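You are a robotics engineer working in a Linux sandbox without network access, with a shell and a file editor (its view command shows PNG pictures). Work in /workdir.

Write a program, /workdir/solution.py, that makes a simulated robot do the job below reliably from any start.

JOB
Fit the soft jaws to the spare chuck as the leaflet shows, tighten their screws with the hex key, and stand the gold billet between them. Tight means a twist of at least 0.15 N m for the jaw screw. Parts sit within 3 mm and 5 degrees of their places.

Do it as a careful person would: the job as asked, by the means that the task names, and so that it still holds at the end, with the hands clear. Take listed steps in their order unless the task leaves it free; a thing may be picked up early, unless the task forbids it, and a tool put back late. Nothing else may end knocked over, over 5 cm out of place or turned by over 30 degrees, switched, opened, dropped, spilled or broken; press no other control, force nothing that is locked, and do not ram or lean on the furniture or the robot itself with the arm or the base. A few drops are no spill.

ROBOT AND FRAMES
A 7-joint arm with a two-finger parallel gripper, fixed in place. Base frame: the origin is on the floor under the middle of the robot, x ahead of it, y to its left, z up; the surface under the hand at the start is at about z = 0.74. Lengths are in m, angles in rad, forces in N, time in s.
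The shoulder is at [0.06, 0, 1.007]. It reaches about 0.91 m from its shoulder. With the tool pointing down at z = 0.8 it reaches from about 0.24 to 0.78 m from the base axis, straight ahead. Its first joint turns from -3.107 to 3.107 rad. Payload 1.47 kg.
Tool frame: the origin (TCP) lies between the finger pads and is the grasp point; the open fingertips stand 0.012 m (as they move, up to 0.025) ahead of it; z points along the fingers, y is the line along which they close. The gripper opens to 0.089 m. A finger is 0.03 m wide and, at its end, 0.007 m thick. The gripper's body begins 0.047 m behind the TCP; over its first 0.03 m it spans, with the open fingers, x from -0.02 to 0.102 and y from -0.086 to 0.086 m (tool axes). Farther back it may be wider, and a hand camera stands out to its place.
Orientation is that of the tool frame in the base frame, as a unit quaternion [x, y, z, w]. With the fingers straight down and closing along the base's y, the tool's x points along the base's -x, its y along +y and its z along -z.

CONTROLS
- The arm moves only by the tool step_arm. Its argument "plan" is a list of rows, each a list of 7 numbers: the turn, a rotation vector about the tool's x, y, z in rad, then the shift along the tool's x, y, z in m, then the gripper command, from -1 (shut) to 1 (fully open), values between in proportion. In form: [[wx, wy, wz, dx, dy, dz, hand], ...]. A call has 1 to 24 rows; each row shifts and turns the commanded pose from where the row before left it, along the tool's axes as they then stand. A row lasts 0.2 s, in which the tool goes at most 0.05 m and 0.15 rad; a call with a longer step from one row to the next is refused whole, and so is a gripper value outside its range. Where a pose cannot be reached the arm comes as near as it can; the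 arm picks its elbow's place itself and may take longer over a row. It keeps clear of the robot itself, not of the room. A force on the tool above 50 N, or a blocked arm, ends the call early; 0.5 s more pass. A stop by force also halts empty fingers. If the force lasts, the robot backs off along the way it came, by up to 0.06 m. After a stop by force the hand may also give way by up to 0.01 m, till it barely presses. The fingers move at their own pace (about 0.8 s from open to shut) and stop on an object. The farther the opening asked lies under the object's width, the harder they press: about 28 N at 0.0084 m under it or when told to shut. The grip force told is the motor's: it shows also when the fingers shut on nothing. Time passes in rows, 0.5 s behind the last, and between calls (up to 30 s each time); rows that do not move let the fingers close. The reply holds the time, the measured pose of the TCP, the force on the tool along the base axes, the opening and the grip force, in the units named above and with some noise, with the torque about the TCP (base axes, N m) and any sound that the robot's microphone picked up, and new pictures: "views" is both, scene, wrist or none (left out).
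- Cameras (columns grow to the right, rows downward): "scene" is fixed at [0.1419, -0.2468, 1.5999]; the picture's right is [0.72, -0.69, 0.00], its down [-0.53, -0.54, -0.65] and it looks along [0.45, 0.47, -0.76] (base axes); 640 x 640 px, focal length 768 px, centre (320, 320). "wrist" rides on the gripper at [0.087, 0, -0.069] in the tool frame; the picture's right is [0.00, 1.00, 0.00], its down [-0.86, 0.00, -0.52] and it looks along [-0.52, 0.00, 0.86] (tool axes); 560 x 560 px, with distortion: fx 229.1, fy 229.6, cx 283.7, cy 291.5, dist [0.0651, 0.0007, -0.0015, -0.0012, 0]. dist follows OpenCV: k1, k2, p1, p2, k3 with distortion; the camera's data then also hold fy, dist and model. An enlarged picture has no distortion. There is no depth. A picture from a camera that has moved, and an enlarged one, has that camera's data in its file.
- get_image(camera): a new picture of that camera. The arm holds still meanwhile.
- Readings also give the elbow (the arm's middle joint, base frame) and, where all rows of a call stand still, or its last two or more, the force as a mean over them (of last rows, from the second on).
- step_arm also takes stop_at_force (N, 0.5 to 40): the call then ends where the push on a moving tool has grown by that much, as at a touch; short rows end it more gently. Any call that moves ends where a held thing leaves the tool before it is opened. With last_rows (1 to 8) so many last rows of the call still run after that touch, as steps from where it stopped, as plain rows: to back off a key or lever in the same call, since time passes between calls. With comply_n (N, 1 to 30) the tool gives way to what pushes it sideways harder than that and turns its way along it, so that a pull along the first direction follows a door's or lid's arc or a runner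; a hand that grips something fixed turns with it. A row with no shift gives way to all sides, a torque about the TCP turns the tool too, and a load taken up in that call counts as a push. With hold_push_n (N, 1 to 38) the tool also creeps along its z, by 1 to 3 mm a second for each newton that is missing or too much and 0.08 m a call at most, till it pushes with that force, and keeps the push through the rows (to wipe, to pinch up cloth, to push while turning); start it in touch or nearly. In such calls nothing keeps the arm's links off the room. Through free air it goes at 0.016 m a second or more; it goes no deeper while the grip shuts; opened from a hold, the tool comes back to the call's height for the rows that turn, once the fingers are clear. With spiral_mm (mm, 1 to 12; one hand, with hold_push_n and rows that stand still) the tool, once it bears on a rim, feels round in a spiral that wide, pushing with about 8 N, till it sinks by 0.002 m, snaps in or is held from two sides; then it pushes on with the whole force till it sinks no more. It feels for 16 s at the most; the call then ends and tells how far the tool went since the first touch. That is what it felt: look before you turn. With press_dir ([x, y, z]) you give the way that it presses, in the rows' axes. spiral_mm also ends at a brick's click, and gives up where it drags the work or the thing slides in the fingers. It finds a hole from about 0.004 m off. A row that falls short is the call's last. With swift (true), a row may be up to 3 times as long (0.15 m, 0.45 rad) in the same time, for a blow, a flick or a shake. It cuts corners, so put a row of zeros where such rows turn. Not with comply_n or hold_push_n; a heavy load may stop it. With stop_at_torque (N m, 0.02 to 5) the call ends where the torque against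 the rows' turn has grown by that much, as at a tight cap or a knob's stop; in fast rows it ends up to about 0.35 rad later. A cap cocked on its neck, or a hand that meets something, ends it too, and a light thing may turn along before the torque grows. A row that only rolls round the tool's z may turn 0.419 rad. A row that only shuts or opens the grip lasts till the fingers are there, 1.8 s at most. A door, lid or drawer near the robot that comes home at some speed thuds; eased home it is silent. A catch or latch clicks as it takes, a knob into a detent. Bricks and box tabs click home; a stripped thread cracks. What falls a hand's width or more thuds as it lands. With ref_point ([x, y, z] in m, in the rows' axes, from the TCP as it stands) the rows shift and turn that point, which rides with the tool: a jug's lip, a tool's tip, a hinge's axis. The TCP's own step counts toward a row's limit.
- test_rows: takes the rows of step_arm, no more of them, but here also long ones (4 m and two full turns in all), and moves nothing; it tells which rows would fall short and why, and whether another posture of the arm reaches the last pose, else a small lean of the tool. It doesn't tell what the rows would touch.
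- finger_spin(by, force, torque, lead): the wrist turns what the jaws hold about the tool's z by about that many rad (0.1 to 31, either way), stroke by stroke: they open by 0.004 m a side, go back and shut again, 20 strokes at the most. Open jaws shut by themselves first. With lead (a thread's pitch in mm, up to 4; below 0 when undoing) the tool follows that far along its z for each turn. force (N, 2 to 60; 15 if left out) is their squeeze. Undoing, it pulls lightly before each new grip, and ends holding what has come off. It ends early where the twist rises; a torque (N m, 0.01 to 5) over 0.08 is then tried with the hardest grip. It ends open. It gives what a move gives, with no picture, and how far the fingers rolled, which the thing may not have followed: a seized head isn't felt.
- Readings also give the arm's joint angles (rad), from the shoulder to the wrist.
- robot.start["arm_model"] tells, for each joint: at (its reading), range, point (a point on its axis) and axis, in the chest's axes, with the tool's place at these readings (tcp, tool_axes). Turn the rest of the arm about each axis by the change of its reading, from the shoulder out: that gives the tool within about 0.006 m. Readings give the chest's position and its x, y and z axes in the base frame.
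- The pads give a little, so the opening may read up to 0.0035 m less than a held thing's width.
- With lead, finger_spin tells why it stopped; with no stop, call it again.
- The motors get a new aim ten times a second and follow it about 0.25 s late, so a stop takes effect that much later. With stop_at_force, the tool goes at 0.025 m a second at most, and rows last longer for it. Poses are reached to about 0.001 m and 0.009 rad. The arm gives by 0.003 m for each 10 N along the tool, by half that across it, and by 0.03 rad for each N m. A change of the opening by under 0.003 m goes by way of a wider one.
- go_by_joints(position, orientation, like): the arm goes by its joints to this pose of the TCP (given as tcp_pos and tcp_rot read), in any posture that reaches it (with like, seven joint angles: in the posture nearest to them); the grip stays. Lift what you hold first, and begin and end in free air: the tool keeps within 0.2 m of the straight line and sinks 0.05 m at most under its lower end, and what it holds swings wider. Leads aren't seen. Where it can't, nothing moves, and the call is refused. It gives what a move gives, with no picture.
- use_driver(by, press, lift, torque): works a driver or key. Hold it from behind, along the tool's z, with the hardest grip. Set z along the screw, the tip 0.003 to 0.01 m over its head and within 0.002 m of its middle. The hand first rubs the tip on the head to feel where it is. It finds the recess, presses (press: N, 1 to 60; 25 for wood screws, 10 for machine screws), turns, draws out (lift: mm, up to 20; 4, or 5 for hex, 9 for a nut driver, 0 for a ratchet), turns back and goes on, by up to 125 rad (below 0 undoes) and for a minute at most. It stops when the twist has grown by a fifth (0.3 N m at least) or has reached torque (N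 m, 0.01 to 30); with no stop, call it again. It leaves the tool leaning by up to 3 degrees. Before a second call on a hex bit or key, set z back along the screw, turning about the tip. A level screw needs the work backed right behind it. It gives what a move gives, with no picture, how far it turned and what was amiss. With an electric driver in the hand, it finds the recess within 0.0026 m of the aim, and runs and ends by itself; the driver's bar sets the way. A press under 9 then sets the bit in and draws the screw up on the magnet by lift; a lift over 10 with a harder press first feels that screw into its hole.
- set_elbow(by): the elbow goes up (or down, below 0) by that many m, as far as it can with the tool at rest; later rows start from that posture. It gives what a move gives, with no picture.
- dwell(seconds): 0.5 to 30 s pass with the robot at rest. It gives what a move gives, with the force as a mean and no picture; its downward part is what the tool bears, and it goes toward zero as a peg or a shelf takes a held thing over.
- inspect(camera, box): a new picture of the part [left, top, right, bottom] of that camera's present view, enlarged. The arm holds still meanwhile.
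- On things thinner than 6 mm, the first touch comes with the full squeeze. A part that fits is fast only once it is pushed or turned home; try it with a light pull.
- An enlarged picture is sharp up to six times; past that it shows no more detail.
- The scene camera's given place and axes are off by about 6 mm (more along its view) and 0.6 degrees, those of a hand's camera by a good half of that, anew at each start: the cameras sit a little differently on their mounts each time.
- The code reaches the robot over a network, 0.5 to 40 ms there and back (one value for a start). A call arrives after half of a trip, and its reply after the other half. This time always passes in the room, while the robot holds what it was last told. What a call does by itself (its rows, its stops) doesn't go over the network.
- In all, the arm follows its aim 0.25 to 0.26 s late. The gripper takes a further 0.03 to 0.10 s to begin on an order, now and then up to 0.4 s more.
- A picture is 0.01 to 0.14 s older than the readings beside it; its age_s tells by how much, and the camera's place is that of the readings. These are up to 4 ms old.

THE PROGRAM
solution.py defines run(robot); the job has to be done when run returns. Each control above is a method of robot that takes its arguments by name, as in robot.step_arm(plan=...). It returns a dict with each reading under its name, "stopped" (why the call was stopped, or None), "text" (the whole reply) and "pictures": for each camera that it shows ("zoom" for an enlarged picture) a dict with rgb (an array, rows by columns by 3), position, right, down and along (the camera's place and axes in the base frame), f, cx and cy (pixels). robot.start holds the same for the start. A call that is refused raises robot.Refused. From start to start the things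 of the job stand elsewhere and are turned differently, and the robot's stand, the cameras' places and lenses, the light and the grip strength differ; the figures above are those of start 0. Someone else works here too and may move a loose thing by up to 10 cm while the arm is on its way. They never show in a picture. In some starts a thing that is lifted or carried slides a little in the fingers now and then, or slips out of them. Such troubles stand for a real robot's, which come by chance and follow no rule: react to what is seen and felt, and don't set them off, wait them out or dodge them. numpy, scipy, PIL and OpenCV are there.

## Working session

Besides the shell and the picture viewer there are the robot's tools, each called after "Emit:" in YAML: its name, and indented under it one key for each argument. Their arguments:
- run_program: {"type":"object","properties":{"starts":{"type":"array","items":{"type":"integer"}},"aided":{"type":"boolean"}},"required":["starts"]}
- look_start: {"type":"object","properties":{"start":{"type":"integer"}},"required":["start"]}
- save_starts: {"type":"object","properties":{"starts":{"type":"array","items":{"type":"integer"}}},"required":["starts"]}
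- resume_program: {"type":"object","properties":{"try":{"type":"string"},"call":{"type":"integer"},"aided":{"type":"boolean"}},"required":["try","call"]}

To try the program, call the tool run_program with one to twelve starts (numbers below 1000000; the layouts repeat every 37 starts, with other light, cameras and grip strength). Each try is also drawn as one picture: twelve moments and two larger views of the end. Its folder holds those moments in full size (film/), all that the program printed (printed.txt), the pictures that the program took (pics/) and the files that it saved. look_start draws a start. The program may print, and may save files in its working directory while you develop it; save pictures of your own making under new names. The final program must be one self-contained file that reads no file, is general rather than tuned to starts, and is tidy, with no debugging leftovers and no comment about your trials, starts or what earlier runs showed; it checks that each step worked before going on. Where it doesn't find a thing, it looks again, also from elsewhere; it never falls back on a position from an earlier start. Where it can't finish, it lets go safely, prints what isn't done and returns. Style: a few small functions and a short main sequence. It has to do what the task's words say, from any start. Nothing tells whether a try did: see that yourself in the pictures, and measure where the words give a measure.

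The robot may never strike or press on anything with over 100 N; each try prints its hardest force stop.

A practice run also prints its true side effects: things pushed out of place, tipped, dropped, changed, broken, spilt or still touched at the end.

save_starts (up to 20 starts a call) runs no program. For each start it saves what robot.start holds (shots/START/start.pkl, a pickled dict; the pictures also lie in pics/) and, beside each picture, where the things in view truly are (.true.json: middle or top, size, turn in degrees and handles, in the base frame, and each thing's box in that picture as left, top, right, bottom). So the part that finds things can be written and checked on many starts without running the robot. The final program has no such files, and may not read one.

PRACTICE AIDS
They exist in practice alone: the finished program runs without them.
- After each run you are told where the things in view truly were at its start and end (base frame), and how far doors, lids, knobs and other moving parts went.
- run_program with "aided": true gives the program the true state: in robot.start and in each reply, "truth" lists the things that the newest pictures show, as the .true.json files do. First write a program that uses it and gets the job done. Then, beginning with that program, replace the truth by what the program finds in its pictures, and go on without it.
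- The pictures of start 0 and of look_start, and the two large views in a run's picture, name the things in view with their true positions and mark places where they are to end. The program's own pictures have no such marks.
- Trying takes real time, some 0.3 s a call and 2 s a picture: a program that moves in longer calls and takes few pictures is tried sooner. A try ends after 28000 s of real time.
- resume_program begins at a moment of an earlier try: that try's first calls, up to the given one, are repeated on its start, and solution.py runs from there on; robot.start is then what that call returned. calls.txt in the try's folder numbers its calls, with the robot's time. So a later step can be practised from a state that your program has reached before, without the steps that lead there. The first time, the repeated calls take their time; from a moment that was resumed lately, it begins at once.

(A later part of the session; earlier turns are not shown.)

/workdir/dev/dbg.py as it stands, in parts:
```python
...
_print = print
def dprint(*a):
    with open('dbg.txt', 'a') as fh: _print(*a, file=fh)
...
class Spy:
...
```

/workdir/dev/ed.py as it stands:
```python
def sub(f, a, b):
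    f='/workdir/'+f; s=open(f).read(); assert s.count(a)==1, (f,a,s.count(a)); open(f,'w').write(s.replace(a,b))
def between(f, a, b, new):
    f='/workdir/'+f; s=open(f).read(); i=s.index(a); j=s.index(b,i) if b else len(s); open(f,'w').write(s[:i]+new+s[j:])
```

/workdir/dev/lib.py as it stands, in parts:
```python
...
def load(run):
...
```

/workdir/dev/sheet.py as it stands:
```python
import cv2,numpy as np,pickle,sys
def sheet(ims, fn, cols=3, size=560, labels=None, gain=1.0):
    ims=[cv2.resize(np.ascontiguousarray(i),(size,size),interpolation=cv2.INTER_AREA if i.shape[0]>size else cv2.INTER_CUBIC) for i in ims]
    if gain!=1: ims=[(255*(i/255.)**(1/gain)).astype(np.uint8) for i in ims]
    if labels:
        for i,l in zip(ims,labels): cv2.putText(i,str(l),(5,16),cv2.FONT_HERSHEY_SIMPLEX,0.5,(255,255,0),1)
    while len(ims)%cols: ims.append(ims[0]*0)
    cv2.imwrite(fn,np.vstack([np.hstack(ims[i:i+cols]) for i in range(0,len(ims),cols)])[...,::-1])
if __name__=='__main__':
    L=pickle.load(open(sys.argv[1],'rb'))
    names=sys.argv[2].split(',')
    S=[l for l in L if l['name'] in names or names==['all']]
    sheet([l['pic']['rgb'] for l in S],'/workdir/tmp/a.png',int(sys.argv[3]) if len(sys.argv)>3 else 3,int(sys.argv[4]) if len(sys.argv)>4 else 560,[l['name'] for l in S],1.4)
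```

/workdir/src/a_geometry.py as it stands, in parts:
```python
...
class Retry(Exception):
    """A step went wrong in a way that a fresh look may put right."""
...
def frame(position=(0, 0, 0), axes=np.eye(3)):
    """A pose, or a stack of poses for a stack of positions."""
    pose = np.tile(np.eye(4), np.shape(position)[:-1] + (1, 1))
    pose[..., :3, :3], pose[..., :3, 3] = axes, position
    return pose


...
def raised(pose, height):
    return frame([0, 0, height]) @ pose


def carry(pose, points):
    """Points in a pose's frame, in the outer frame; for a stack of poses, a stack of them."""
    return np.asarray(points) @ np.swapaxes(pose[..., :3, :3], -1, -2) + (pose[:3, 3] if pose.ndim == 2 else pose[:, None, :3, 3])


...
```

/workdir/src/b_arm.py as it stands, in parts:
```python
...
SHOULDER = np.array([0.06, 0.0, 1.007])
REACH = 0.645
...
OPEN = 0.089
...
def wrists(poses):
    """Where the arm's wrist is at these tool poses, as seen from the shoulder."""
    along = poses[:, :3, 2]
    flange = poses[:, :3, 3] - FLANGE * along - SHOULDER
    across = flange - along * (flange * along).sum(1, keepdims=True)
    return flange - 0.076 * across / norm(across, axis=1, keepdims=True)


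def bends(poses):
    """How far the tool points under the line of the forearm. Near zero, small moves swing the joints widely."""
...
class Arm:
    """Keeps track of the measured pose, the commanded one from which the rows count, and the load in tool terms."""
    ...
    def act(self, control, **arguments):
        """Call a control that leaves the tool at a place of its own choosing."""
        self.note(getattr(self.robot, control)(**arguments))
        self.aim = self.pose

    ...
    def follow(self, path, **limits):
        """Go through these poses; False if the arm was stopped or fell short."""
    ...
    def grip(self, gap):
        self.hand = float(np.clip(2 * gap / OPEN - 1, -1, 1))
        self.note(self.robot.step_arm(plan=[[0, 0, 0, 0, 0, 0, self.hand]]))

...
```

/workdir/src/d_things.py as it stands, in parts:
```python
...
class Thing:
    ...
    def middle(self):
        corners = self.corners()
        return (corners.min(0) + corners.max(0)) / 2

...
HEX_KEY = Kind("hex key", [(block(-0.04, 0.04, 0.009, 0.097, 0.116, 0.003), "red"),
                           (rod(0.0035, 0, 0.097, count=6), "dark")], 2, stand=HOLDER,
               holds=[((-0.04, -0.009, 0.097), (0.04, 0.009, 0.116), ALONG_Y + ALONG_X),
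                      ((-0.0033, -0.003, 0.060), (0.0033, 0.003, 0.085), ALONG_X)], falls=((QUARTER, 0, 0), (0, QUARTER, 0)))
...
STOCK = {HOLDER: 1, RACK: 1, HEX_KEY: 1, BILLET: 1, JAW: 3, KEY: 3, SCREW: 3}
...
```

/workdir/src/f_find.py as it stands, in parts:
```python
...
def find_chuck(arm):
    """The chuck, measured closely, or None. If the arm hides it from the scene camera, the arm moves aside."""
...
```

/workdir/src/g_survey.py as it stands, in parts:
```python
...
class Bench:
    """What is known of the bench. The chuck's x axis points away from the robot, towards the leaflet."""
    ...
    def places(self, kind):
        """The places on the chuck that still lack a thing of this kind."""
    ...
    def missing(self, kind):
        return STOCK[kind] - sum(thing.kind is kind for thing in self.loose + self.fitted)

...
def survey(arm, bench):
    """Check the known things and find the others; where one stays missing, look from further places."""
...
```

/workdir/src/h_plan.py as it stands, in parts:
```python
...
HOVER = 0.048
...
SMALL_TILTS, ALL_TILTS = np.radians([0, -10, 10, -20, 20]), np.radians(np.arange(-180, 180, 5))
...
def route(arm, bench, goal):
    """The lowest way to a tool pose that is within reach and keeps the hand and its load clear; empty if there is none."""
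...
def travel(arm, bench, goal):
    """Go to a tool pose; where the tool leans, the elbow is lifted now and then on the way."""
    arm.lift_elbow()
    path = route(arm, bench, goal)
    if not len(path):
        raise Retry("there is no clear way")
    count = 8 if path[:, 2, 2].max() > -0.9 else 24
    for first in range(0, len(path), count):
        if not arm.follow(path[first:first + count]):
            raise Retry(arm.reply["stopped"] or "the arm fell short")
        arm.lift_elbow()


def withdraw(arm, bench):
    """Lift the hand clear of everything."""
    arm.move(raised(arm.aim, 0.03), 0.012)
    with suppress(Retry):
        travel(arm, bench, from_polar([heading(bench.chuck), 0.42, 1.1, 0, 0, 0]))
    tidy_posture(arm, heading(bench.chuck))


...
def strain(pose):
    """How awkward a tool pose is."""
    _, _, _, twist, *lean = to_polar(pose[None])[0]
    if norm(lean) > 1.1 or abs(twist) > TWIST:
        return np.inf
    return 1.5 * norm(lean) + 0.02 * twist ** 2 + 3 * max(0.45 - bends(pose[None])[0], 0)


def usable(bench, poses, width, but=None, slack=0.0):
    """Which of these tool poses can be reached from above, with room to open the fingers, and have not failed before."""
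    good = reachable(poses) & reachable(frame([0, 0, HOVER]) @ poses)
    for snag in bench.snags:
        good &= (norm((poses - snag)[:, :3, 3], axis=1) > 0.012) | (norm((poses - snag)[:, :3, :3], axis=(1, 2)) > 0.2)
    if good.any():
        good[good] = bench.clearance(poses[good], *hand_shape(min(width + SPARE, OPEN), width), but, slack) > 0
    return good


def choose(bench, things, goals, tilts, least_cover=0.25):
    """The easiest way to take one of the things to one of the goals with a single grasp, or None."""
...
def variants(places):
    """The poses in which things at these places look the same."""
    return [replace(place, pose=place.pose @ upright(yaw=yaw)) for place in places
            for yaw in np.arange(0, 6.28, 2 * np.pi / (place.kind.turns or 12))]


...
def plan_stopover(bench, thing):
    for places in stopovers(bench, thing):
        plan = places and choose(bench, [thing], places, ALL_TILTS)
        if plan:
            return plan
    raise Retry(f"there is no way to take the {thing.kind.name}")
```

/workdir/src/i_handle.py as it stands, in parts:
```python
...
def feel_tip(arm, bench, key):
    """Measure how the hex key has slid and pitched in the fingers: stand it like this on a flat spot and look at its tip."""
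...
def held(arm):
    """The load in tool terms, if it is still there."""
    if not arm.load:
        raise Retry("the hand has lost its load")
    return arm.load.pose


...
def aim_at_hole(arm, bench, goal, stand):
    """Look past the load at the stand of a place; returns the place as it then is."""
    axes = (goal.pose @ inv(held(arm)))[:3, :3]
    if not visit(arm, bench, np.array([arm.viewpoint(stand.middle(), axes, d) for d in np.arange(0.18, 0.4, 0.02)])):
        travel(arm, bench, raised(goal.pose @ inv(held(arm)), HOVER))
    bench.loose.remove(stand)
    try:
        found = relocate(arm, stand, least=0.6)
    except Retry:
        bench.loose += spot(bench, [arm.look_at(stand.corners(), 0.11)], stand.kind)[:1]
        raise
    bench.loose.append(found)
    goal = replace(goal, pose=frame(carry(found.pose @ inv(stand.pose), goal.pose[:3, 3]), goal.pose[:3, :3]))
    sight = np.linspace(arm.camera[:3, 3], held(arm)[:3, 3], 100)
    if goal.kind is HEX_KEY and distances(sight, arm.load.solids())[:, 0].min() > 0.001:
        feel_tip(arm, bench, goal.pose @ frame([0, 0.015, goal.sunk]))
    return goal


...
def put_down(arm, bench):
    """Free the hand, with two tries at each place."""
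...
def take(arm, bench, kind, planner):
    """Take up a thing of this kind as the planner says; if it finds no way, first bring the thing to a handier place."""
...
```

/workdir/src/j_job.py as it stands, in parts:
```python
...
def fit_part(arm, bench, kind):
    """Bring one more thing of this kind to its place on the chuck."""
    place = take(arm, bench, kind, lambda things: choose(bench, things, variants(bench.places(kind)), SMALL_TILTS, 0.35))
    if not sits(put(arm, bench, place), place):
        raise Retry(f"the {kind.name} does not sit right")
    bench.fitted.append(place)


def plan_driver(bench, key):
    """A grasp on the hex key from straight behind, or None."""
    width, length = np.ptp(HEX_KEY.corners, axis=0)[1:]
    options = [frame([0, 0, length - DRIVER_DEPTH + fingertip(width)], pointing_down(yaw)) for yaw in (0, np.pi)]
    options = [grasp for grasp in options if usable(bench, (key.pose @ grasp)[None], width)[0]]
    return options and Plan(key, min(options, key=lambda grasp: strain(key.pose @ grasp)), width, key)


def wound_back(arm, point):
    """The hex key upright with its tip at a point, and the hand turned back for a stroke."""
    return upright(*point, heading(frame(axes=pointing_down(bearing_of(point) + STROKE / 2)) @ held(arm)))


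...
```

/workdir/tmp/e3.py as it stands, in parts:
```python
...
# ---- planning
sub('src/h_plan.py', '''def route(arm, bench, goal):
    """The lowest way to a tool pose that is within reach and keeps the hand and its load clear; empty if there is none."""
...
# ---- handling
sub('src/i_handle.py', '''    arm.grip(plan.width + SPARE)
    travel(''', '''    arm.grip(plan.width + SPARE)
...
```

```bash
cd /workdir; dev/lg2 029_start54 0 9999 170; echo ======; dev/lg2 029_start11 0 9999 170
```

```text
55 t108 grip gap 11.8/12 tilt 0
86 t143 grip gap 11.9/12 tilt 0
87 t=144.8 the held thing left the tool p [0.4647, 0.3998, 0.8237] gap 0.0001
>> the key did not come up
88 t=145.6 the held thing left the tool p [0.4648, 0.3998, 0.8237] gap 0.0001
116 t198 ex key [-94 123 -55] up [-1 0 0] -> [-1 0 0] [0.98 0.91] err [0.4 0.2 0.2 -86.2]
130 t220 grip gap 11.9/12 tilt 30
>> the key did not come up
132 t=222.7 the held thing left the tool p [0.4838, 0.3976, 0.8217] gap 0.0
165 t282 ex key [-102 149 -60] up [0 1 0] -> [0 1 0] [0.98 0.99] err [0.2 -0.3 0.2 -0 ]
178 t307 grip gap 22.0/22 tilt 5
>> the key did not come up
180 t=308.7 the held thing left the tool p [0.4781, 0.4257, 0.8156] gap 0.0001
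208 t363 ex key [-131 150 -60] up [0 1 0] -> [0 1 0] [0.99 1 ] err [0 0.4 0.2 0.3]
221 t387 grip gap 22.0/22 tilt 5
225 t=394.9 the held thing left the tool p [0.4193, 0.452, 0.7928] gap 0.0001
>> the held thing left the tool
263 t457 ex key [-109 117 -60] up [0 1 0] -> [0 1 0] [0.97 1 ] err [0.1 0.2 0.2 -0.7]
275 t481 grip gap 18.0/18 tilt 0
306 t519 grip gap 22.2/22 tilt 5
334 t552 grip gap 11.9/12 tilt 0
360 t586 grip gap 11.8/12 tilt 15
386 t612 grip gap 12.0/12 tilt 0
406 t642 grip gap 30.0/30 tilt 0
442 t684 grip gap 29.7/30 tilt 35
483 t731 grip gap 29.9/30 tilt 0
505 t766 grip gap 66.9/67 tilt 50
529 t798 grip gap 30.1/30 tilt 0
537 t827 spiral [-0.8 -0.6 -0.6] F [1.1, 2.0, 6.7]
554 t849 grip gap 12.9/13 tilt 0
575 t876 grip gap 12.7/13 tilt 0
597 t904 grip gap 12.6/13 tilt 0
640 t949 grip gap 17.7/18 tilt 0
782 t=1233.0 the torque grew by the amount asked p [0.5684, 0.3068, 0.9556] gap 0.0177
926 t=1519.5 the torque grew by the amount asked p [0.6312, 0.2743, 0.9668] gap 0.0179
1094 t1815 spiral [0.1 0 3.2] F [-0.1, 1.3, -0.6]
1106 t1826 grip gap 17.6/18 tilt 0
1138 t=1888.8 the torque grew by the amount asked p [0.5697, 0.2366, 0.9543] gap 0.0176
1168 t1931 grip gap 43.3/44 tilt 0
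>> Done.
======
62 t110 grip gap 12.0/12 tilt 0
69 t123 spiral [-1.2 0.2 1.6] F [0.3, -0.1, 0.4]
91 t146 grip gap 11.9/12 tilt 0
127 t185 grip gap 12.1/12 tilt 0
160 t221 grip gap 29.9/30 tilt 0
190 t258 grip gap 30.2/30 tilt 0
217 t292 grip gap 29.9/30 tilt 10
247 t330 grip gap 12.5/13 tilt 0
284 t367 grip gap 13.2/13 tilt 0
286 t=371.9 the held thing left the tool {'heard': 'thud'} p [0.7283, 0.0199, 0.9227] gap 0.0
>> the held thing left the tool
312 t419 ex screw [40 -0 34] up [0 0 1] -> [0 0 1] [0.29 0.41] err [59.9 35.2 -0.9 0 ]
326 t443 ex screw [114 -196 -59] up [-1 0 0] -> [-1 0 0.07] [1 0.97] err [0.2 -0.3 -0.3 0 ]
341 t461 grip gap 12.9/13 tilt 0
363 t493 grip gap 12.9/13 tilt 19
388 t532 grip gap 12.7/13 tilt 61
413 t560 grip gap 13.1/13 tilt 0
446 t600 grip gap 80.4/80 tilt 30
484 t643 grip gap 17.4/18 tilt 3
656 t=935.5 the torque grew by the amount asked p [0.67, -0.0143, 0.9534] gap 0.0174
832 t=1251.4 the torque grew by the amount asked p [0.7296, 0.0204, 0.9631] gap 0.018
877 t1312 grip gap 17.4/18 tilt 3
1009 t=1569.3 the torque grew by the amount asked p [0.6702, 0.0558, 0.9571] gap 0.0179
1052 t1624 grip gap 79.7/80 tilt 26
1100 t1675 grip gap 43.2/44 tilt 0
1114 t1700 spiral [-1.2 0.7 1 ] F [0.7, -0.4, -1.4]
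>> Done.
```

```bash
cd /workdir; dev/lg2 029_start62 0 9999 170 | head -60; echo ======; dev/lg2 029_start37 0 9999 170
```

```text
61 t111 grip gap 11.9/12 tilt 0
102 t154 grip gap 12.0/12 tilt 0
118 t174 spiral [-0.1 0.4 0 ] F [-0.5, 0.8, 0.8]
136 t193 grip gap 11.8/12 tilt 0
144 t209 spiral [-0.4 -0.3 -0.5] F [0.2, 0.6, 1.1]
160 t227 grip gap 30.1/30 tilt 10
188 t260 grip gap 29.8/30 tilt 10
219 t297 grip gap 29.7/30 tilt 20
251 t336 grip gap 12.7/13 tilt 0
282 t370 grip gap 13.1/13 tilt 0
313 t403 grip gap 12.6/13 tilt 0
343 t440 grip gap 79.9/80 tilt 5
391 t490 grip gap 17.8/18 tilt 0
563 t=784.8 the torque grew by the amount asked p [0.2534, -0.5207, 0.9518] gap 0.0178
727 t1059 grip gap 17.8/18 tilt 5
775 t=1149.5 the torque grew by the amount asked p [0.1851, -0.5183, 0.9515] gap 0.0178
969 t=1473.5 the torque grew by the amount asked p [0.2229, -0.5806, 0.971] gap 0.0179
1018 t1527 grip gap 80.0/80 tilt 7
>> there is no clear way
1086 t1610 grip gap 80.0/80 tilt 5
>> there is no clear way
1148 t1685 grip gap 80.0/80 tilt 7
>> there is no clear way
1216 t1766 grip gap 80.0/80 tilt 5
>> there is no clear way
1270 t1835 grip gap 80.2/80 tilt 5
>> there is no clear way
1325 t1905 grip gap 80.1/80 tilt 11
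>> there is no clear way
1386 t1981 grip gap 80.2/80 tilt 6
>> there is no clear way
1449 t2058 grip gap 80.2/80 tilt 5
>> there is no clear way
1515 t2136 grip gap 80.1/80 tilt 5
>> there is no clear way
1543 t2168 see hex key moved [0 0] 3.8 share 0.59 err [-1 1.3 -0.3 0.5]
1562 t2197 see hex key moved [0 0] 0.2 share 0.56 err [-1 1.1 -0.3 0.4]
1578 t2212 grip gap 79.9/80 tilt 8
>> there is no clear way
>> Not done: put the hex key back, stand the billet between the jaws
======
56 t104 grip gap 12.1/12 tilt 0
65 t117 spiral [-0.8 -0.4 0.1] F [-0.6, -0.9, 0.7]
80 t133 grip gap 12.0/12 tilt 0
87 t148 spiral [-1.3 -0.8 0.5] F [0.8, 0.2, 1.0]
100 t166 grip gap 11.9/12 tilt 5
139 t206 grip gap 11.8/12 tilt 0
161 t234 grip gap 29.9/30 tilt 0
184 t263 grip gap 30.0/30 tilt 10
218 t307 grip gap 30.0/30 tilt 45
247 t342 grip gap 29.9/30 tilt 0
272 t374 grip gap 13.1/13 tilt 0
307 t411 grip gap 13.4/13 tilt 0
346 t451 grip gap 12.7/13 tilt 0
375 t485 grip gap 17.4/18 tilt 0
527 t=758.6 the torque grew by the amount asked p [0.6215, 0.2036, 0.9515] gap 0.0174
670 t=1047.4 the torque grew by the amount asked p [0.6218, 0.1373, 0.951] gap 0.0174
845 t=1359.2 the torque grew by the amount asked p [0.6857, 0.1693, 0.9504] gap 0.0174
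888 t1413 grip gap 43.9/44 tilt 0
>> Done.
```

```bash
cd /workdir; dev/lg 029_start62 320 395 200; echo ...; dev/lg 029_start62 965 1150 200; cat dev/lib.py
```

```text
323 t418 see screw moved [-0.2 -0.2] 0.8 share 1.00 err [-0.5 -0.1 -0.4  0. ]
327 t425 see hex key moved [-0.4 -0.2] 0.0 share 0.66 err [-0.5  0.3 -0.2 -0.1]
343 t440   grip gap 79.9/80 tilt 5 bend 1.1
347 t446 see screw rack moved [-0.7  0.6] 0.1 share 0.85 err [-0.8  0.7 -0.2  0.2]
351 t450   tip [-10.3   0.1 106.2] change [-0.9  0.1 -0.1] pitch 5.5 err [-0.   0.8 -0.2 -0.1] screws [(840, -138.0), (840, -109.0), (840, -101.0)]
368 t467   lowered [0.2 0.4 0.2] F [0.2, 0.9, 0.3]
372 t470 see hex key moved [0. 0.] 0.7 share 0.69 err [-0.4  0.5 -0.2  0.3]
376 t476 see hex key moved [0. 0.] 0.7 share 0.87 err [-0.8  0.3 -0.2 -0.1]
391 t490   grip gap 17.8/18 tilt 0 bend 0.8
393 t=492.4 set_elbow]  {'out of reach, approached as far as the arm can': 'row 1'} p [0.0368, -0.4822, 0.896] gap 0.0178
...
968 t1469     head [-0.5  1.1 -7.2] F [0.0, -0.6, -0.9] M [-0.01, 0.08, 0.02] J3 0.1
969 t=1473.5 the torque grew by the amount asked  p [0.2229, -0.5806, 0.971] gap 0.0179
969 t1474     twist [  2.5  -0.7 -12.2] F [0.4, 0.1, 1.4] M [-0.03, -0.04, 0.02] J3 -0.2
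973 t1480 see screw rack moved [0.5 0.1] 0.1 share 0.89 err [-0.2 -0.2 -0.2  0.3]
977 t1484   tip [  0.8   0.8 122.3] change [-2.8  1.2  0.1] pitch -1.1 err [-0.3  0.8 -0.2  0.4] screws [(832, -151.0), (832, -123.0), (832, -115.0)]
994 t1501   lowered [-0.2  0.4 -0.1] F [0.5, 0.8, 1.4]
998 t1504 see hex key moved [0. 0.] 2.5 share 0.87 err [-0.2 -0.8 -0.3 -0.2]
1002 t1512 see hex key moved [0. 0.] 0.8 share 0.69 err [-0.3 -0.1 -0.3  0.2]
1018 t1527   grip gap 80.0/80 tilt 7 bend 0.8
1022 t1534 see key holder moved [0.3 0.5] 0.3 share 0.88 err [-0.5  0.3 -0.2 89.8]
>> there is no clear way; looking again
1025 t1536 see key holder moved [-0.1  0. ] 0.0 share 0.88 err [-0.6  0.3 -0.2 89.8]
1028 t1540 see key holder moved [-0.1 -0.2] 0.0 share 0.88 err [-0.6  0.2 -0.2 89.8]
1030 t=1543.7 set_elbow]  {'out of reach, approached as far as the arm can': 'row 1'} p [0.0059, -0.455, 0.895] gap 0.08
1032 t1545 see screw rack moved [0.1 1.2] 0.0 share 0.85 err [-0.1  0.  -0.2  0.3]
1033 t=1545.9 set_elbow]  {'out of reach, approached as far as the arm can': 'row 1'} p [0.0059, -0.455, 0.895] gap 0.08
1035 t=1547.7 set_elbow]  {'out of reach, approached as far as the arm can': 'row 1'} p [-0.0035, -0.5165, 0.8948] gap 0.08
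1038 t1550   tip [-10.4   1.2 106.1] change [-0.6  1.2 -0.1] pitch 5.5 err [-0.1  0.8 -0.2  0.7] screws [(832, -151.0), (832, -123.0), (832, -115.0)]
1040 t=1552.8 set_elbow]  {'out of reach, approached as far as the arm can': 'row 1'} p [-0.0058, -0.5226, 0.8966] gap 0.08
1042 t=1554.4 set_elbow]  {'out of reach, approached as far as the arm can': 'row 1'} p [-0.0016, -0.5044, 0.8946] gap 0.08
1057 t1569   lowered [1.5 0.7 0.3] F [-0.2, -0.1, 0.1]
1061 t1572 see hex key moved [0. 0.] 0.9 share 0.62 err [-0.3  0.5 -0.2  1. ]
1063 t=1574.8 set_elbow]  {'out of reach, approached as far as the arm can': 'row 1'} p [-0.001, -0.5047, 0.9306] gap 0.0889
1082 t1604 see hex key moved [0. 0.] 0.1 share 0.67 err [-0.3  0.6 -0.2  1. ]
1086 t1610   grip gap 80.0/80 tilt 5 bend 0.7
1090 t1615 see key holder moved [0.1 0.2] 0.3 share 0.87 err [-0.7  0.2 -0.2 89.8]
>> there is no clear way; looking again
1093 t1618 see key holder moved [-0.  0.] 0.0 share 0.88 err [-0.7  0.2 -0.2 89.8]
1096 t1621 see key holder moved [-0. -0.] 0.0 share 0.88 err [-0.7  0.2 -0.2 89.8]
1099 t1625 see screw rack moved [-0.3 -0.3] 0.1 share 0.89 err [-0.3  0.1 -0.2  0.3]
1103 t1629   tip [-11.3  -0.5 106.5] change [-1.7  0.4 -0.1] pitch 5.7 err [-0.1  0.8 -0.2  0.9] screws [(832, -151.0), (832, -123.0), (832, -115.0)]
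1115 t1642   lowered [-1.1  0.3  0.1] F [0.2, 0.6, 0.4]
1119 t1646 see hex key moved [0. 0.] 3.3 share 0.70 err [-0.9  1.1 -0.3  0.2]
1138 t1675 see hex key moved [0. 0.] 0.4 share 0.69 err [-0.6  0.9 -0.3  0.4]
1148 t1685   grip gap 80.0/80 tilt 7 bend 0.6
import glob, pickle, sys, time
for f in sorted(glob.glob('/workdir/src/[a-z]_*.py')): exec(compile(open(f).read(), f, 'exec'))
sys.path.insert(0,'/workdir/dev')
from sheet import sheet
np.set_printoptions(suppress=True, precision=2, linewidth=200)
def load(run):
    out=[]
    with open(f'/workdir/runs/{run}/log.pkl','rb') as fh:
        while True:
            try: l=pickle.load(fh)
            except EOFError: break
            if 'png' in l: l['pic']['rgb']=cv2.imdecode(l.pop('png'),1)
            out.append(l)
    return out
def draw(view, shapes, gain=1.3, im=None, col=(255,0,255)):
    if im is None: im = (255 * (np.clip(view.rgb,0,255) / 255) ** (1 / gain)).astype(np.uint8).copy()
    for k,b,n in outlines(view, shapes):
        for u, v in view.project(b @ shapes[k][0]):
            if 0 <= u < im.shape[1]-1 and 0 <= v < im.shape[0]: im[int(v), int(u):int(u)+2] = col
    return im
KN={k.name:k for k in STOCK}
KN['shaft']=SHAFT
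DEBUG=lambda *a:None
def things_of(run):
    out=[]
    with open(f'/workdir/runs/{run}/things.pkl','rb') as fh:
        while True:
            try: out.append(pickle.load(fh))
            except EOFError: return out
def cases_of(run):
    out=[]
    with open(f'/workdir/runs/{run}/cases.pkl','rb') as fh:
        while True:
            try: out.append(pickle.load(fh))
            except EOFError: return out
def unflat(t): return Thing(KN[t[0]],*t[1:])
def undump(d):
    b=Bench(Thing(CHUCK,d['chuck'])); b.leaflet=d['leaflet']; b.loose=[unflat(t) for t in d['loose']]; b.fitted=[unflat(t) for t in d['fitted']]
    b.handled={KN[k] for k in d['handled']}; b.key_yaw=d['key_yaw']; return b
def wire(im,view,solids,col=(255,255,0)):
    for into,half,r in solids:
        P=inv(into)
        if r: C=[carry(P,rod(r,z,z)[:32]) for z in (-half[2],half[2])]; E=[(c[i],c[i-1]) for c in C for i in range(32)]
        else:
            c=np.array(list(product((-1,1),repeat=3))); E=[(carry(P,a*half),carry(P,b*half)) for a in c for b in c if np.abs(a-b).sum()==2]
        for a,b in E:
            if min((a-view.pose[:3,3])@view.pose[:3,2],(b-view.pose[:3,3])@view.pose[:3,2])>0.02:
                cv2.line(im,tuple(view.project(a).astype(int).tolist()),tuple(view.project(b).astype(int).tolist()),col,1)
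    return im
```

```bash
cd /workdir; for d in runs/0{1,2}*; do if [ -f $d/dbg.txt ] && ! grep -q INJECT $d/dbg.txt; then n=$(grep -c "held thing left" $d/dbg.txt); echo "$d $(tail -1 $d/calls.txt | cut -c1-20) :" $(grep -E "grip gap|\] stopped.*held thing left" $d/dbg.txt | awk '/grip gap/{g=$5} /held thing left/{if(g!="")printf "%s ", g; g=""}'); fi; done 2>/dev/null | tail -50
```

```text
runs/021_start0 564 859.7 s inspect : 18.1/18
runs/021_start1 668 1808.0 s step_ar : 57.6/57
runs/021_start11 1041 2815.3 s step_a : 30.0/30
runs/021_start17 748 1864.4 s go_by_j :
runs/022_start1 386 565.7 s inspect :
runs/023_start1 483 747.6 s step_arm :
runs/024_start0 1254 2240.9 s go_by_ : 11.9/12 30.3/30 66.9/67 30.1/30 17.3/18 17.6/18
runs/024_start1 317 528.0 s step_arm : 30.0/30
runs/024_start11 754 1146.7 s go_by_j : 17.7/18
runs/024_start17 777 1285.2 s go_by_j :
runs/026_start0 1155 1779.5 s step_a :
runs/026_start1 1073 1737.8 s step_a : 30.0/30
runs/026_start11 996 1940.7 s go_by_j :
runs/026_start17 1001 1617.4 s step_a :
runs/027_start0 17 45.3 s set_elbow :
runs/029_start11 1121 1708.1 s step_a : 13.2/13
runs/029_start37 906 1435.2 s step_ar :
runs/029_start54 1184 1951.6 s step_a : 11.9/12 11.9/12 22.0/22 22.0/22
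runs/029_start62 1609 2247.8 s step_a :
```

```bash
cd /workdir; cat > tmp/e5.py <<'EOF'
import sys; sys.path.insert(0,'/workdir/dev')
from ed import *
sub('src/h_plan.py','''    return 1.5 * norm(lean) + 0.02 * twist ** 2 + 3 * max(0.45 - bends(pose[None])[0], 0)
''','''    cramp, stretch = 0.45 - bends(pose[None])[0], norm(wrists(raised(pose, HOVER)[None])) - REACH + 0.015
    return 1.5 * norm(lean) + 0.02 * twist ** 2 + 3 * max(cramp, 0) + 30 * np.clip(stretch, 0, 0.02)
''')
sub('src/h_plan.py','''(norm((poses - snag)[:, :3, 3], axis=1) > 0.012)''','''(norm((poses - snag)[:, :2, 3], axis=1) > 0.02)''')
sub('src/h_plan.py','''    if not len(path):
        raise''','''    if not len(path):
        bench.snags.append(goal)
        raise''')
sub('src/h_plan.py','''    raise Retry(f"there is no way to take''','''    bench.snags.clear()
    raise Retry(f"there is no way to take''')
sub('src/i_handle.py','''        feel_tip(arm, bench, goal.pose @ frame([0, 0.015, goal.sunk]))
''','''        aside = min(0.015 * axes[:, 1], -0.015 * axes[:, 1], key=lambda shift: shift @ (goal.middle() - SHOULDER))
        feel_tip(arm, bench, frame(aside + [0, 0, goal.sunk]) @ goal.pose)
''')
EOF
python3 tmp/e5.py
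cat > dev/drops.py <<'EOF'
# repeated drops of one thing of each kind (practice only)
PATIENCE = 5
LIMIT = 20 * 60
OTHERS = []
_nearest = Bench.nearest
def nearest(self, kind):
    things = [t for t in _nearest(self, kind) if not any(k is kind and norm(t.middle() - p) < 0.01 for k, p in OTHERS)]
    if not things: raise Retry(f'no loose {kind.name} is to be seen')
    return things
def drop(arm, bench, goal, rng):
    kind = arm.load.kind
    path = route(arm, bench, goal)
    if not len(path): path = np.array([arm.aim] * 3)
    path = np.r_[path, path[-1:], path[-1:]]
    k = int(rng.integers(0, len(path))); first = max(0, k - 18)
    if first: arm.follow(path[:first])
    rows = []
    for i, pose in enumerate(path[first:k + 4], first):
        step, arm.aim = inv(arm.aim) @ pose, pose
        rows.append([*Rotation.from_matrix(step[:3, :3]).as_rotvec().tolist(), *step[:3, 3].tolist(), -1.0 if i < k - 1 else min(1.0, 2 * (arm.gap + 0.006) / OPEN - 1)])
    arm.hand = rows[-1][-1]; arm.act('step_arm', plan=rows)
    dprint(arm.robot.n, 'INJECT', kind.name, k, len(path), ((inv(bench.chuck) @ path[k])[:3, 3] * 1000).round())
def recover(arm, bench, kind, known):
    mishaps = 0
    while mishaps < PATIENCE:
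        try:
            if not known:
                if arm.load: put_down(arm, bench)
                withdraw(arm, bench); survey(arm, bench); known = True
                if len([t for t in bench.fitted if t.kind is kind]) > COUNT[kind]: return 'in place'
            if kind is HEX_KEY:
                take(arm, bench, kind, lambda keys: plan_driver(bench, keys[0]))
                return wound_back(arm, carry(bench.chuck, [0.04, 0, 0.07]))
            return raised(take(arm, bench, kind, lambda things: choose(bench, things, variants(bench.places(kind)), SMALL_TILTS, 0.35)).pose, 0.045)
        except (Retry, arm.robot.Refused) as mishap:
            dprint('>>', mishap); mishaps, known = mishaps + 1, False
COUNT = {}
def run(robot):
    import traceback
    t0 = _time.time(); rng = np.random.default_rng(int(robot.start['pictures']['scene']['rgb'].sum())); tally = []
    try:
        arm = Arm(Spy(robot)); bench = Bench(find_chuck(arm)); withdraw(arm, bench); survey(arm, bench)
        kinds, before = PLANS[int(rng.integers(len(PLANS)))]
        for kind in before:
            while bench.places(kind):
                try: fit_part(arm, bench, kind)
                except Retry as e: dprint('>>', e); withdraw(arm, bench); survey(arm, bench)
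        t0 = _time.time()
        for kind in kinds:
            OTHERS.extend((kind, t.middle()) for t in bench.nearest(kind)[1:])
        Bench.nearest = nearest
        kinds = list(kinds); turn_ = 0
        while kinds and _time.time() - t0 < LIMIT:
            kind = kinds[turn_ % len(kinds)]; turn_ += 1
            COUNT[kind] = len([t for t in bench.fitted if t.kind is kind])
            goal = recover(arm, bench, kind, True)
            for again in range(2):
                if not isinstance(goal, np.ndarray) or _time.time() - t0 > LIMIT: break
                drop(arm, bench, goal @ inv(held(arm)), rng); n, t1 = arm.robot.n, _time.time()
                goal = recover(arm, bench, kind, False)
                tally.append(f'{kind.name}:{"FAIL" if goal is None else "ok"}({arm.robot.n - n}c {_time.time() - t1:.0f}s)'); dprint('RESULT', tally[-1])
            if isinstance(goal, np.ndarray):
                with suppress(Retry): put_down(arm, bench)
            else:
                if arm.load: arm.grip(OPEN)
                kinds.remove(kind)
                if goal is None: STOCK[kind] -= bench.missing(kind)
                withdraw(arm, bench); survey(arm, bench)
    except Exception as e:
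        dprint(traceback.format_exc()); _print('CRASH', repr(e), traceback.extract_tb(e.__traceback__)[-1][1:3])
    _print(*tally)
EOF
(cat dev/drops.py; echo 'PLANS = [((SCREW, HEX_KEY, BILLET), ()), ((HEX_KEY, SCREW, BILLET), ()), ((JAW, SCREW, KEY), ()), ((BILLET, HEX_KEY, JAW), ())]') > tmp/x.py; dev/build.sh tmp/x.py; cd dev; python3 tplan.py 0 11 17 25 30 31
```

```text
0 r0.604: key[S t10/10 w12 d13 c0] sof[S t45/45 w30 d15 c0] wrist 0.610 room 0.030  11s
11 r0.630: hex[S t35/35 w80 d25 c0] wrist 0.636 room 0.030 hex[t35/35 w80 d25 c0]  15s
17 r0.595: key[S t20/20 w12 d11 c0] sof[S t40/40 w30 d17 c0] sof[S t50/50 w67 d16 c0] wrist 0.599 room 0.030  14s
25 r0.563: hex[S t5/5 w80 d25 c0] wrist 0.572 room 0.030 hex[t5/5 w80 d25 c0]  9s
30 r0.605: sof[S t35/35 w30 d18 c0] hex[S t20/20 w80 d26 c0] wrist 0.610 room 0.030 hex[t20/20 w80 d26 c0]  15s
31 r0.620: sof[S t30/30 w30 d20 c0] hex[S t10/10 w80 d26 c0] wrist 0.624 room 0.030 hex[t10/10 w80 d26 c0]  12s
```

Emit:
run_program:
  starts: [3,4,5,6,7,8,9,10]
  aided: true

```text
start 3: the program ran to its end; ended at 882 s after 467 calls; force stops 0; side effects: none; picture: runs/030_start3/film.png
truly, at the start (base frame, m): brass drive key middle [0.504, 0.186, 0.749], turned -40.0 degrees; soft jaw middle [0.735, 0.214, 0.755], turned 10.0 degrees; brass drive key middle [0.466, 0.228, 0.749], turned -1.0 degrees; soft jaw middle [0.718, 0.323, 0.755], turned 11.0 degrees; brass drive key middle [0.652, 0.284, 0.749], turned 29.0 degrees; soft jaw middle [0.641, 0.405, 0.755], turned -179.0 degrees; anodized setting billet middle [0.726, -0.112, 0.77], turned 40.0 degrees; jaw screw middle [0.494, -0.105, 0.767], turned -62.0 degrees; jaw screw middle [0.515, -0.145, 0.767], turned -62.0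 degrees; jaw screw middle [0.537, -0.186, 0.767], turned -62.0 degrees
truly, at the end (base frame, m): brass drive key middle [0.504, 0.186, 0.749], turned -40.0 degrees; soft jaw middle [0.735, 0.214, 0.755], turned 10.0 degrees; brass drive key middle [0.466, 0.228, 0.749], turned -1.0 degrees; soft jaw middle [0.718, 0.323, 0.755], turned 11.0 degrees; brass drive key middle [0.652, 0.284, 0.749], turned 29.0 degrees; soft jaw middle [0.641, 0.405, 0.755], turned -179.0 degrees; anodized setting billet middle [0.539, 0.311, 0.77], turned 38.0 degrees; jaw screw middle [0.608, -0.045, 0.745], turned 55.0 degrees; jaw screw middle [0.515, -0.145, 0.767], turned -63.0 degrees; jaw screw middle [0.537, -0.186, 0.767], turned -63.0 degrees; screw rack middle [0.515, -0.145, 0.754], turned -63.0 degrees; key holder middle [0.721, -0.207, 0.76], turned -113.0 degrees
screw:FAIL(105c 530s) billet:ok(49c 88s) billet:ok(89c 161s) hex key:FAIL(87c 450s)

start 4: the program ran to its end; ended at 1079 s after 541 calls; force stops 0; side effects: none; picture: runs/030_start4/film.png
truly, at the start (base frame, m): brass drive key middle [0.447, 0.225, 0.749], turned -35.0 degrees; soft jaw middle [0.667, 0.331, 0.755], turned 17.0 degrees; brass drive key middle [0.477, 0.331, 0.749], turned -13.0 degrees; soft jaw middle [0.684, 0.407, 0.755], turned -23.0 degrees; brass drive key middle [0.602, 0.463, 0.749], turned 39.0 degrees; soft jaw middle [0.612, 0.522, 0.755], turned 149.0 degrees; anodized setting billet middle [0.719, -0.041, 0.77], turned -103.0 degrees; jaw screw middle [0.495, 0.092, 0.767], turned -72.0 degrees; jaw screw middle [0.509, 0.048, 0.767], turned -72.0 degrees; jaw screw middle [0.523, 0.004, 0.767], turned -72.0 degrees; screw rack middle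 [0.509, 0.048, 0.754], turned -72.0 degrees
truly, at the end (base frame, m): brass drive key middle [0.447, 0.225, 0.749], turned -35.0 degrees; soft jaw middle [0.684, 0.18, 0.835], turned 6.0 degrees; brass drive key middle [0.477, 0.331, 0.749], turned -13.0 degrees; soft jaw middle [0.684, 0.407, 0.755], turned -23.0 degrees; brass drive key middle [0.602, 0.463, 0.749], turned 39.0 degrees; soft jaw middle [0.612, 0.522, 0.755], turned 149.0 degrees; anodized setting billet middle [0.719, -0.041, 0.77], turned -103.0 degrees; jaw screw middle [0.51, 0.145, 0.745], turned -113.0 degrees; jaw screw middle [0.506, 0.048, 0.767], turned -70.0 degrees; jaw screw middle [0.522, 0.004, 0.767], turned -70.0 degrees; screw rack middle [0.506, 0.048, 0.754], turned -70.0 degrees; red-handled hex key middle [0.722, -0.172, 0.804], turned -84.0 degrees; key holder middle [0.722, -0.172, 0.76], turned -84.0 degrees
soft jaw:ok(47c 266s) soft jaw:ok(56c 316s) screw:ok(147c 300s) screw:FAIL(173c 660s)

start 5: the program ran to its end; ended at 1451 s after 799 calls; force stops 0; side effects: none; picture: runs/030_start5/film.png
truly, at the start (base frame, m): brass drive key middle [0.362, -0.387, 0.749], turned 25.0 degrees; soft jaw middle [0.375, -0.644, 0.755], turned -121.0 degrees; brass drive key middle [0.496, -0.546, 0.749], turned -101.0 degrees; soft jaw middle [0.462, -0.628, 0.755], turned 95.0 degrees; brass drive key middle [0.438, -0.432, 0.749], turned -49.0 degrees; soft jaw middle [0.516, -0.638, 0.755], turned -95.0 degrees; anodized setting billet middle [0.037, -0.642, 0.77], turned 140.0 degrees; jaw screw middle [0.121, -0.384, 0.767], turned 171.0 degrees; jaw screw middle [0.076, -0.377, 0.767], turned 171.0 degrees; jaw screw middle [0.031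, -0.37, 0.767], turned 171.0 degrees; red-handled hex key middle [-0.093, -0.66, 0.804], turned -172.0 degrees; key holder middle [-0.093, -0.66, 0.76], turned -172.0 degrees; screw rack middle [0.076, -0.377, 0.754], turned 171.0 degrees
truly, at the end (base frame, m): brass drive key middle [0.362, -0.387, 0.749], turned 25.0 degrees; soft jaw middle [0.375, -0.644, 0.755], turned -121.0 degrees; brass drive key middle [0.496, -0.546, 0.749], turned -101.0 degrees; soft jaw middle [0.462, -0.628, 0.755], turned 95.0 degrees; brass drive key middle [0.438, -0.432, 0.749], turned -49.0 degrees; soft jaw middle [0.516, -0.638, 0.755], turned -95.0 degrees; anodized setting billet middle [0.0, -0.522, 0.77], turned -152.0 degrees; jaw screw middle [0.123, -0.384, 0.767], turned 172.0 degrees; jaw screw middle [0.077, -0.377, 0.767], turned 174.0 degrees; jaw screw middle [-0.118, -0.462, 0.761], turned -123.0 degrees; red-handled hex key middle [-0.114, -0.594, 0.749], turned -73.0 degrees; key holder middle [-0.098, -0.653, 0.76], turned -162.0 degrees; screw rack middle [0.077, -0.377, 0.754], turned 172.0 degrees
hex key:FAIL(250c 778s) billet:ok(43c 91s) billet:ok(80c 146s) screw:ok(271c 668s)

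start 6: the program ran to its end; ended at 800 s after 338 calls; force stops 0; side effects: none; picture: runs/030_start6/film.png
truly, at the start (base frame, m): brass drive key middle [0.442, 0.21, 0.749], turned -114.0 degrees; soft jaw middle [0.579, 0.197, 0.755], turned -89.0 degrees; brass drive key middle [0.574, 0.292, 0.749], turned 28.0 degrees; soft jaw middle [0.668, 0.172, 0.755], turned 21.0 degrees; brass drive key middle [0.532, 0.24, 0.749], turned 24.0 degrees; soft jaw middle [0.596, 0.35, 0.755], turned -179.0 degrees; anodized setting billet middle [0.649, -0.216, 0.77], turned -46.0 degrees; jaw screw middle [0.569, -0.155, 0.767], turned -93.0 degrees; jaw screw middle [0.567, -0.201, 0.767], turned -93.0 degrees; jaw screw middle [0.565, -0.247, 0.767], turned -93.0 degrees; leaflet middle [0.833, 0.007, 0.873], turned -88.0 degrees; screw rack middle [0.567, -0.201, 0.754], turned -93.0 degrees
truly, at the end (base frame, m): brass drive key middle [0.595, 0.072, 0.812], turned -151.0 degrees; soft jaw middle [0.715, -0.237, 0.755], turned 5.0 degrees; brass drive key middle [0.574, 0.292, 0.749], turned 28.0 degrees; soft jaw middle [0.668, 0.172, 0.755], turned 21.0 degrees; brass drive key middle [0.532, 0.24, 0.749], turned 24.0 degrees; soft jaw middle [0.596, 0.35, 0.755], turned -179.0 degrees; anodized setting billet middle [0.649, -0.222, 0.77], turned -56.0 degrees; jaw screw middle [0.569, -0.155, 0.767], turned -93.0 degrees; jaw screw middle [0.567, -0.201, 0.767], turned -93.0 degrees; jaw screw middle [0.565, -0.247, 0.767], turned -93.0 degrees; screw rack middle [0.567, -0.201, 0.754], turned -93.0 degrees; red-handled hex key middle [0.689, -0.313, 0.804], turned -119.0 degrees; key holder middle [0.689, -0.313,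 0.76], turned -119.0 degrees
soft jaw:ok(44c 266s) soft jaw:FAIL(89c 682s) key:FAIL(97c 398s)

start 7: the program ran to its end; ended at 1002 s after 496 calls; force stops 0; side effects: none; picture: runs/030_start7/film.png
truly, at the start (base frame, m): brass drive key middle [0.403, -0.364, 0.749], turned -112.0 degrees; soft jaw middle [0.443, -0.581, 0.755], turned -67.0 degrees; brass drive key middle [0.518, -0.516, 0.749], turned -93.0 degrees; soft jaw middle [0.484, -0.703, 0.755], turned -105.0 degrees; brass drive key middle [0.502, -0.572, 0.749], turned 41.0 degrees; soft jaw middle [0.597, -0.492, 0.755], turned -108.0 degrees; anodized setting billet middle [0.042, -0.573, 0.77], turned 157.0 degrees; jaw screw middle [0.097, -0.372, 0.767], turned -152.0 degrees; jaw screw middle [0.056, -0.394, 0.767], turned -152.0 degrees; jaw screw middle [0.016, -0.416, 0.767], turned -152.0 degrees
truly, at the end (base frame, m): brass drive key middle [0.403, -0.364, 0.749], turned -112.0 degrees; soft jaw middle [0.442, -0.581, 0.755], turned -67.0 degrees; brass drive key middle [0.518, -0.516, 0.749], turned -93.0 degrees; soft jaw middle [0.484, -0.703, 0.755], turned -105.0 degrees; brass drive key middle [0.502, -0.572, 0.749], turned 41.0 degrees; soft jaw middle [0.597, -0.492, 0.755], turned -108.0 degrees; anodized setting billet middle [0.091, -0.556, 0.77], turned -79.0 degrees; jaw screw middle [0.197, -0.459, 0.757], turned 35.0 degrees; jaw screw middle [0.056, -0.394, 0.767], turned -152.0 degrees; jaw screw middle [0.016, -0.416, 0.767], turned -152.0 degrees; screw rack middle [0.056, -0.394, 0.754], turned -152.0 degrees; key holder middle [-0.084, -0.68, 0.76], turned 158.0 degrees
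hex key:FAIL(92c 481s) billet:ok(82c 141s) billet:ok(39c 99s) screw:FAIL(132c 609s)

start 8: the program ran to its end; ended at 976 s after 593 calls; force stops 0; side effects: key holder was pushed out of place; jaw key is still touched; picture: runs/030_start8/film.png
truly, at the start (base frame, m): brass drive key middle [0.469, -0.5, 0.749], turned -109.0 degrees; soft jaw middle [0.443, -0.555, 0.755], turned -171.0 degrees; brass drive key middle [0.461, -0.451, 0.749], turned -60.0 degrees; soft jaw middle [0.519, -0.591, 0.755], turned -82.0 degrees; brass drive key middle [0.464, -0.392, 0.749], turned -120.0 degrees; soft jaw middle [0.607, -0.629, 0.755], turned -65.0 degrees; anodized setting billet middle [0.089, -0.571, 0.77], turned 58.0 degrees; jaw screw middle [0.162, -0.394, 0.767], turned -151.0 degrees; jaw screw middle [0.122, -0.416, 0.767], turned -151.0 degrees; jaw screw middle [0.082, -0.438, 0.767], turned -151.0 degrees; screw rack middle [0.122, -0.416, 0.754], turned -151.0 degrees; leaflet middle [0.284, -0.754, 0.873], turned -177.0 degrees
truly, at the end (base frame, m): brass drive key middle [0.469, -0.5, 0.749], turned -109.0 degrees; soft jaw middle [0.443, -0.555, 0.755], turned -171.0 degrees; brass drive key middle [0.461, -0.451, 0.749], turned -60.0 degrees; soft jaw middle [0.519, -0.591, 0.755], turned -82.0 degrees; brass drive key middle [0.464, -0.392, 0.749], turned -120.0 degrees; soft jaw middle [0.607, -0.629, 0.755], turned -65.0 degrees; anodized setting billet middle [0.089, -0.571, 0.77], turned 58.0 degrees; jaw screw middle [0.163, -0.394, 0.767], turned 47.0 degrees; jaw screw middle [0.121, -0.417, 0.767], turned -151.0 degrees; jaw screw middle [0.081, -0.439, 0.767], turned -151.0 degrees; red-handled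 hex key middle [-0.069, -0.619, 0.821], turned 82.0 degrees; key holder middle [-0.068, -0.614, 0.76], turned 166.0 degrees; screw rack middle [0.121, -0.417, 0.754], turned -151.0 degrees; leaflet middle [0.284, -0.754, 0.873], turned -177.0 degrees
screw:ok(99c 247s) screw:ok(275c 771s) hex key:ok(97c 192s)

start 9: the program ran to its end; ended at 1660 s after 807 calls; force stops 0; side effects: none; picture: runs/030_start9/film.png
truly, at the start (base frame, m): brass drive key middle [0.527, 0.419, 0.749], turned 5.0 degrees; soft jaw middle [0.602, 0.415, 0.755], turned 27.0 degrees; brass drive key middle [0.518, 0.37, 0.749], turned 2.0 degrees; soft jaw middle [0.679, 0.5, 0.755], turned -1.0 degrees; brass drive key middle [0.497, 0.462, 0.749], turned 13.0 degrees; soft jaw middle [0.513, 0.57, 0.755], turned 15.0 degrees; anodized setting billet middle [0.683, 0.008, 0.77], turned 16.0 degrees; jaw screw middle [0.426, 0.072, 0.767], turned -86.0 degrees; jaw screw middle [0.429, 0.026, 0.767], turned -86.0 degrees; jaw screw middle [0.433, -0.019, 0.767], turned -86.0 degrees
truly, at the end (base frame, m): brass drive key middle [0.527, 0.419, 0.749], turned 5.0 degrees; soft jaw middle [0.566, -0.024, 0.755], turned -19.0 degrees; brass drive key middle [0.518, 0.37, 0.749], turned 2.0 degrees; soft jaw middle [0.679, 0.5, 0.755], turned -1.0 degrees; brass drive key middle [0.497, 0.462, 0.749], turned 13.0 degrees; soft jaw middle [0.513, 0.57, 0.755], turned 15.0 degrees; anodized setting billet middle [0.683, 0.008, 0.77], turned 16.0 degrees; jaw screw middle [0.426, 0.072, 0.767], turned -86.0 degrees; jaw screw middle [0.532, 0.203, 0.811], turned -167.0 degrees; jaw screw middle [0.433, -0.019, 0.767], turned -86.0 degrees; screw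 rack middle [0.429, 0.026, 0.754], turned -86.0 degrees; red-handled hex key middle [0.674, -0.11, 0.804], turned -72.0 degrees; key holder middle [0.674, -0.11, 0.76], turned -72.0 degrees
soft jaw:ok(53c 304s) soft jaw:ok(169c 825s) screw:FAIL(493c 1083s)

start 10: the program ran to its end; ended at 1589 s after 808 calls; force stops 0; side effects: none; picture: runs/030_start10/film.png
truly, at the start (base frame, m): brass drive key middle [0.52, 0.324, 0.749], turned 15.0 degrees; soft jaw middle [0.599, 0.337, 0.755], turned -91.0 degrees; brass drive key middle [0.532, 0.407, 0.749], turned 56.0 degrees; soft jaw middle [0.616, 0.412, 0.755], turned 2.0 degrees; brass drive key middle [0.435, 0.476, 0.749], turned 26.0 degrees; soft jaw middle [0.702, 0.408, 0.755], turned -122.0 degrees; anodized setting billet middle [0.632, -0.046, 0.77], turned -98.0 degrees; jaw screw middle [0.441, 0.099, 0.767], turned -102.0 degrees; jaw screw middle [0.431, 0.054, 0.767], turned -102.0 degrees; jaw screw middle [0.421, 0.009, 0.767], turned -102.0 degrees
truly, at the end (base frame, m): brass drive key middle [0.52, 0.324, 0.749], turned 15.0 degrees; soft jaw middle [0.599, 0.337, 0.755], turned -91.0 degrees; brass drive key middle [0.532, 0.407, 0.749], turned 56.0 degrees; soft jaw middle [0.616, 0.412, 0.755], turned 2.0 degrees; brass drive key middle [0.435, 0.476, 0.749], turned 26.0 degrees; soft jaw middle [0.702, 0.408, 0.755], turned -122.0 degrees; anodized setting billet middle [0.632, -0.046, 0.77], turned -98.0 degrees; jaw screw middle [0.441, 0.099, 0.767], turned -102.0 degrees; jaw screw middle [0.431, 0.054, 0.767], turned -102.0 degrees; jaw screw middle [0.542, 0.151, 0.811], turned -44.0 degrees; red-handled hex key middle [0.548, -0.214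, 0.804], turned -56.0 degrees; screw rack middle [0.431, 0.054, 0.754], turned -102.0 degrees; key holder middle [0.548, -0.214, 0.76], turned -56.0 degrees
screw:FAIL(738c 1878s)
```

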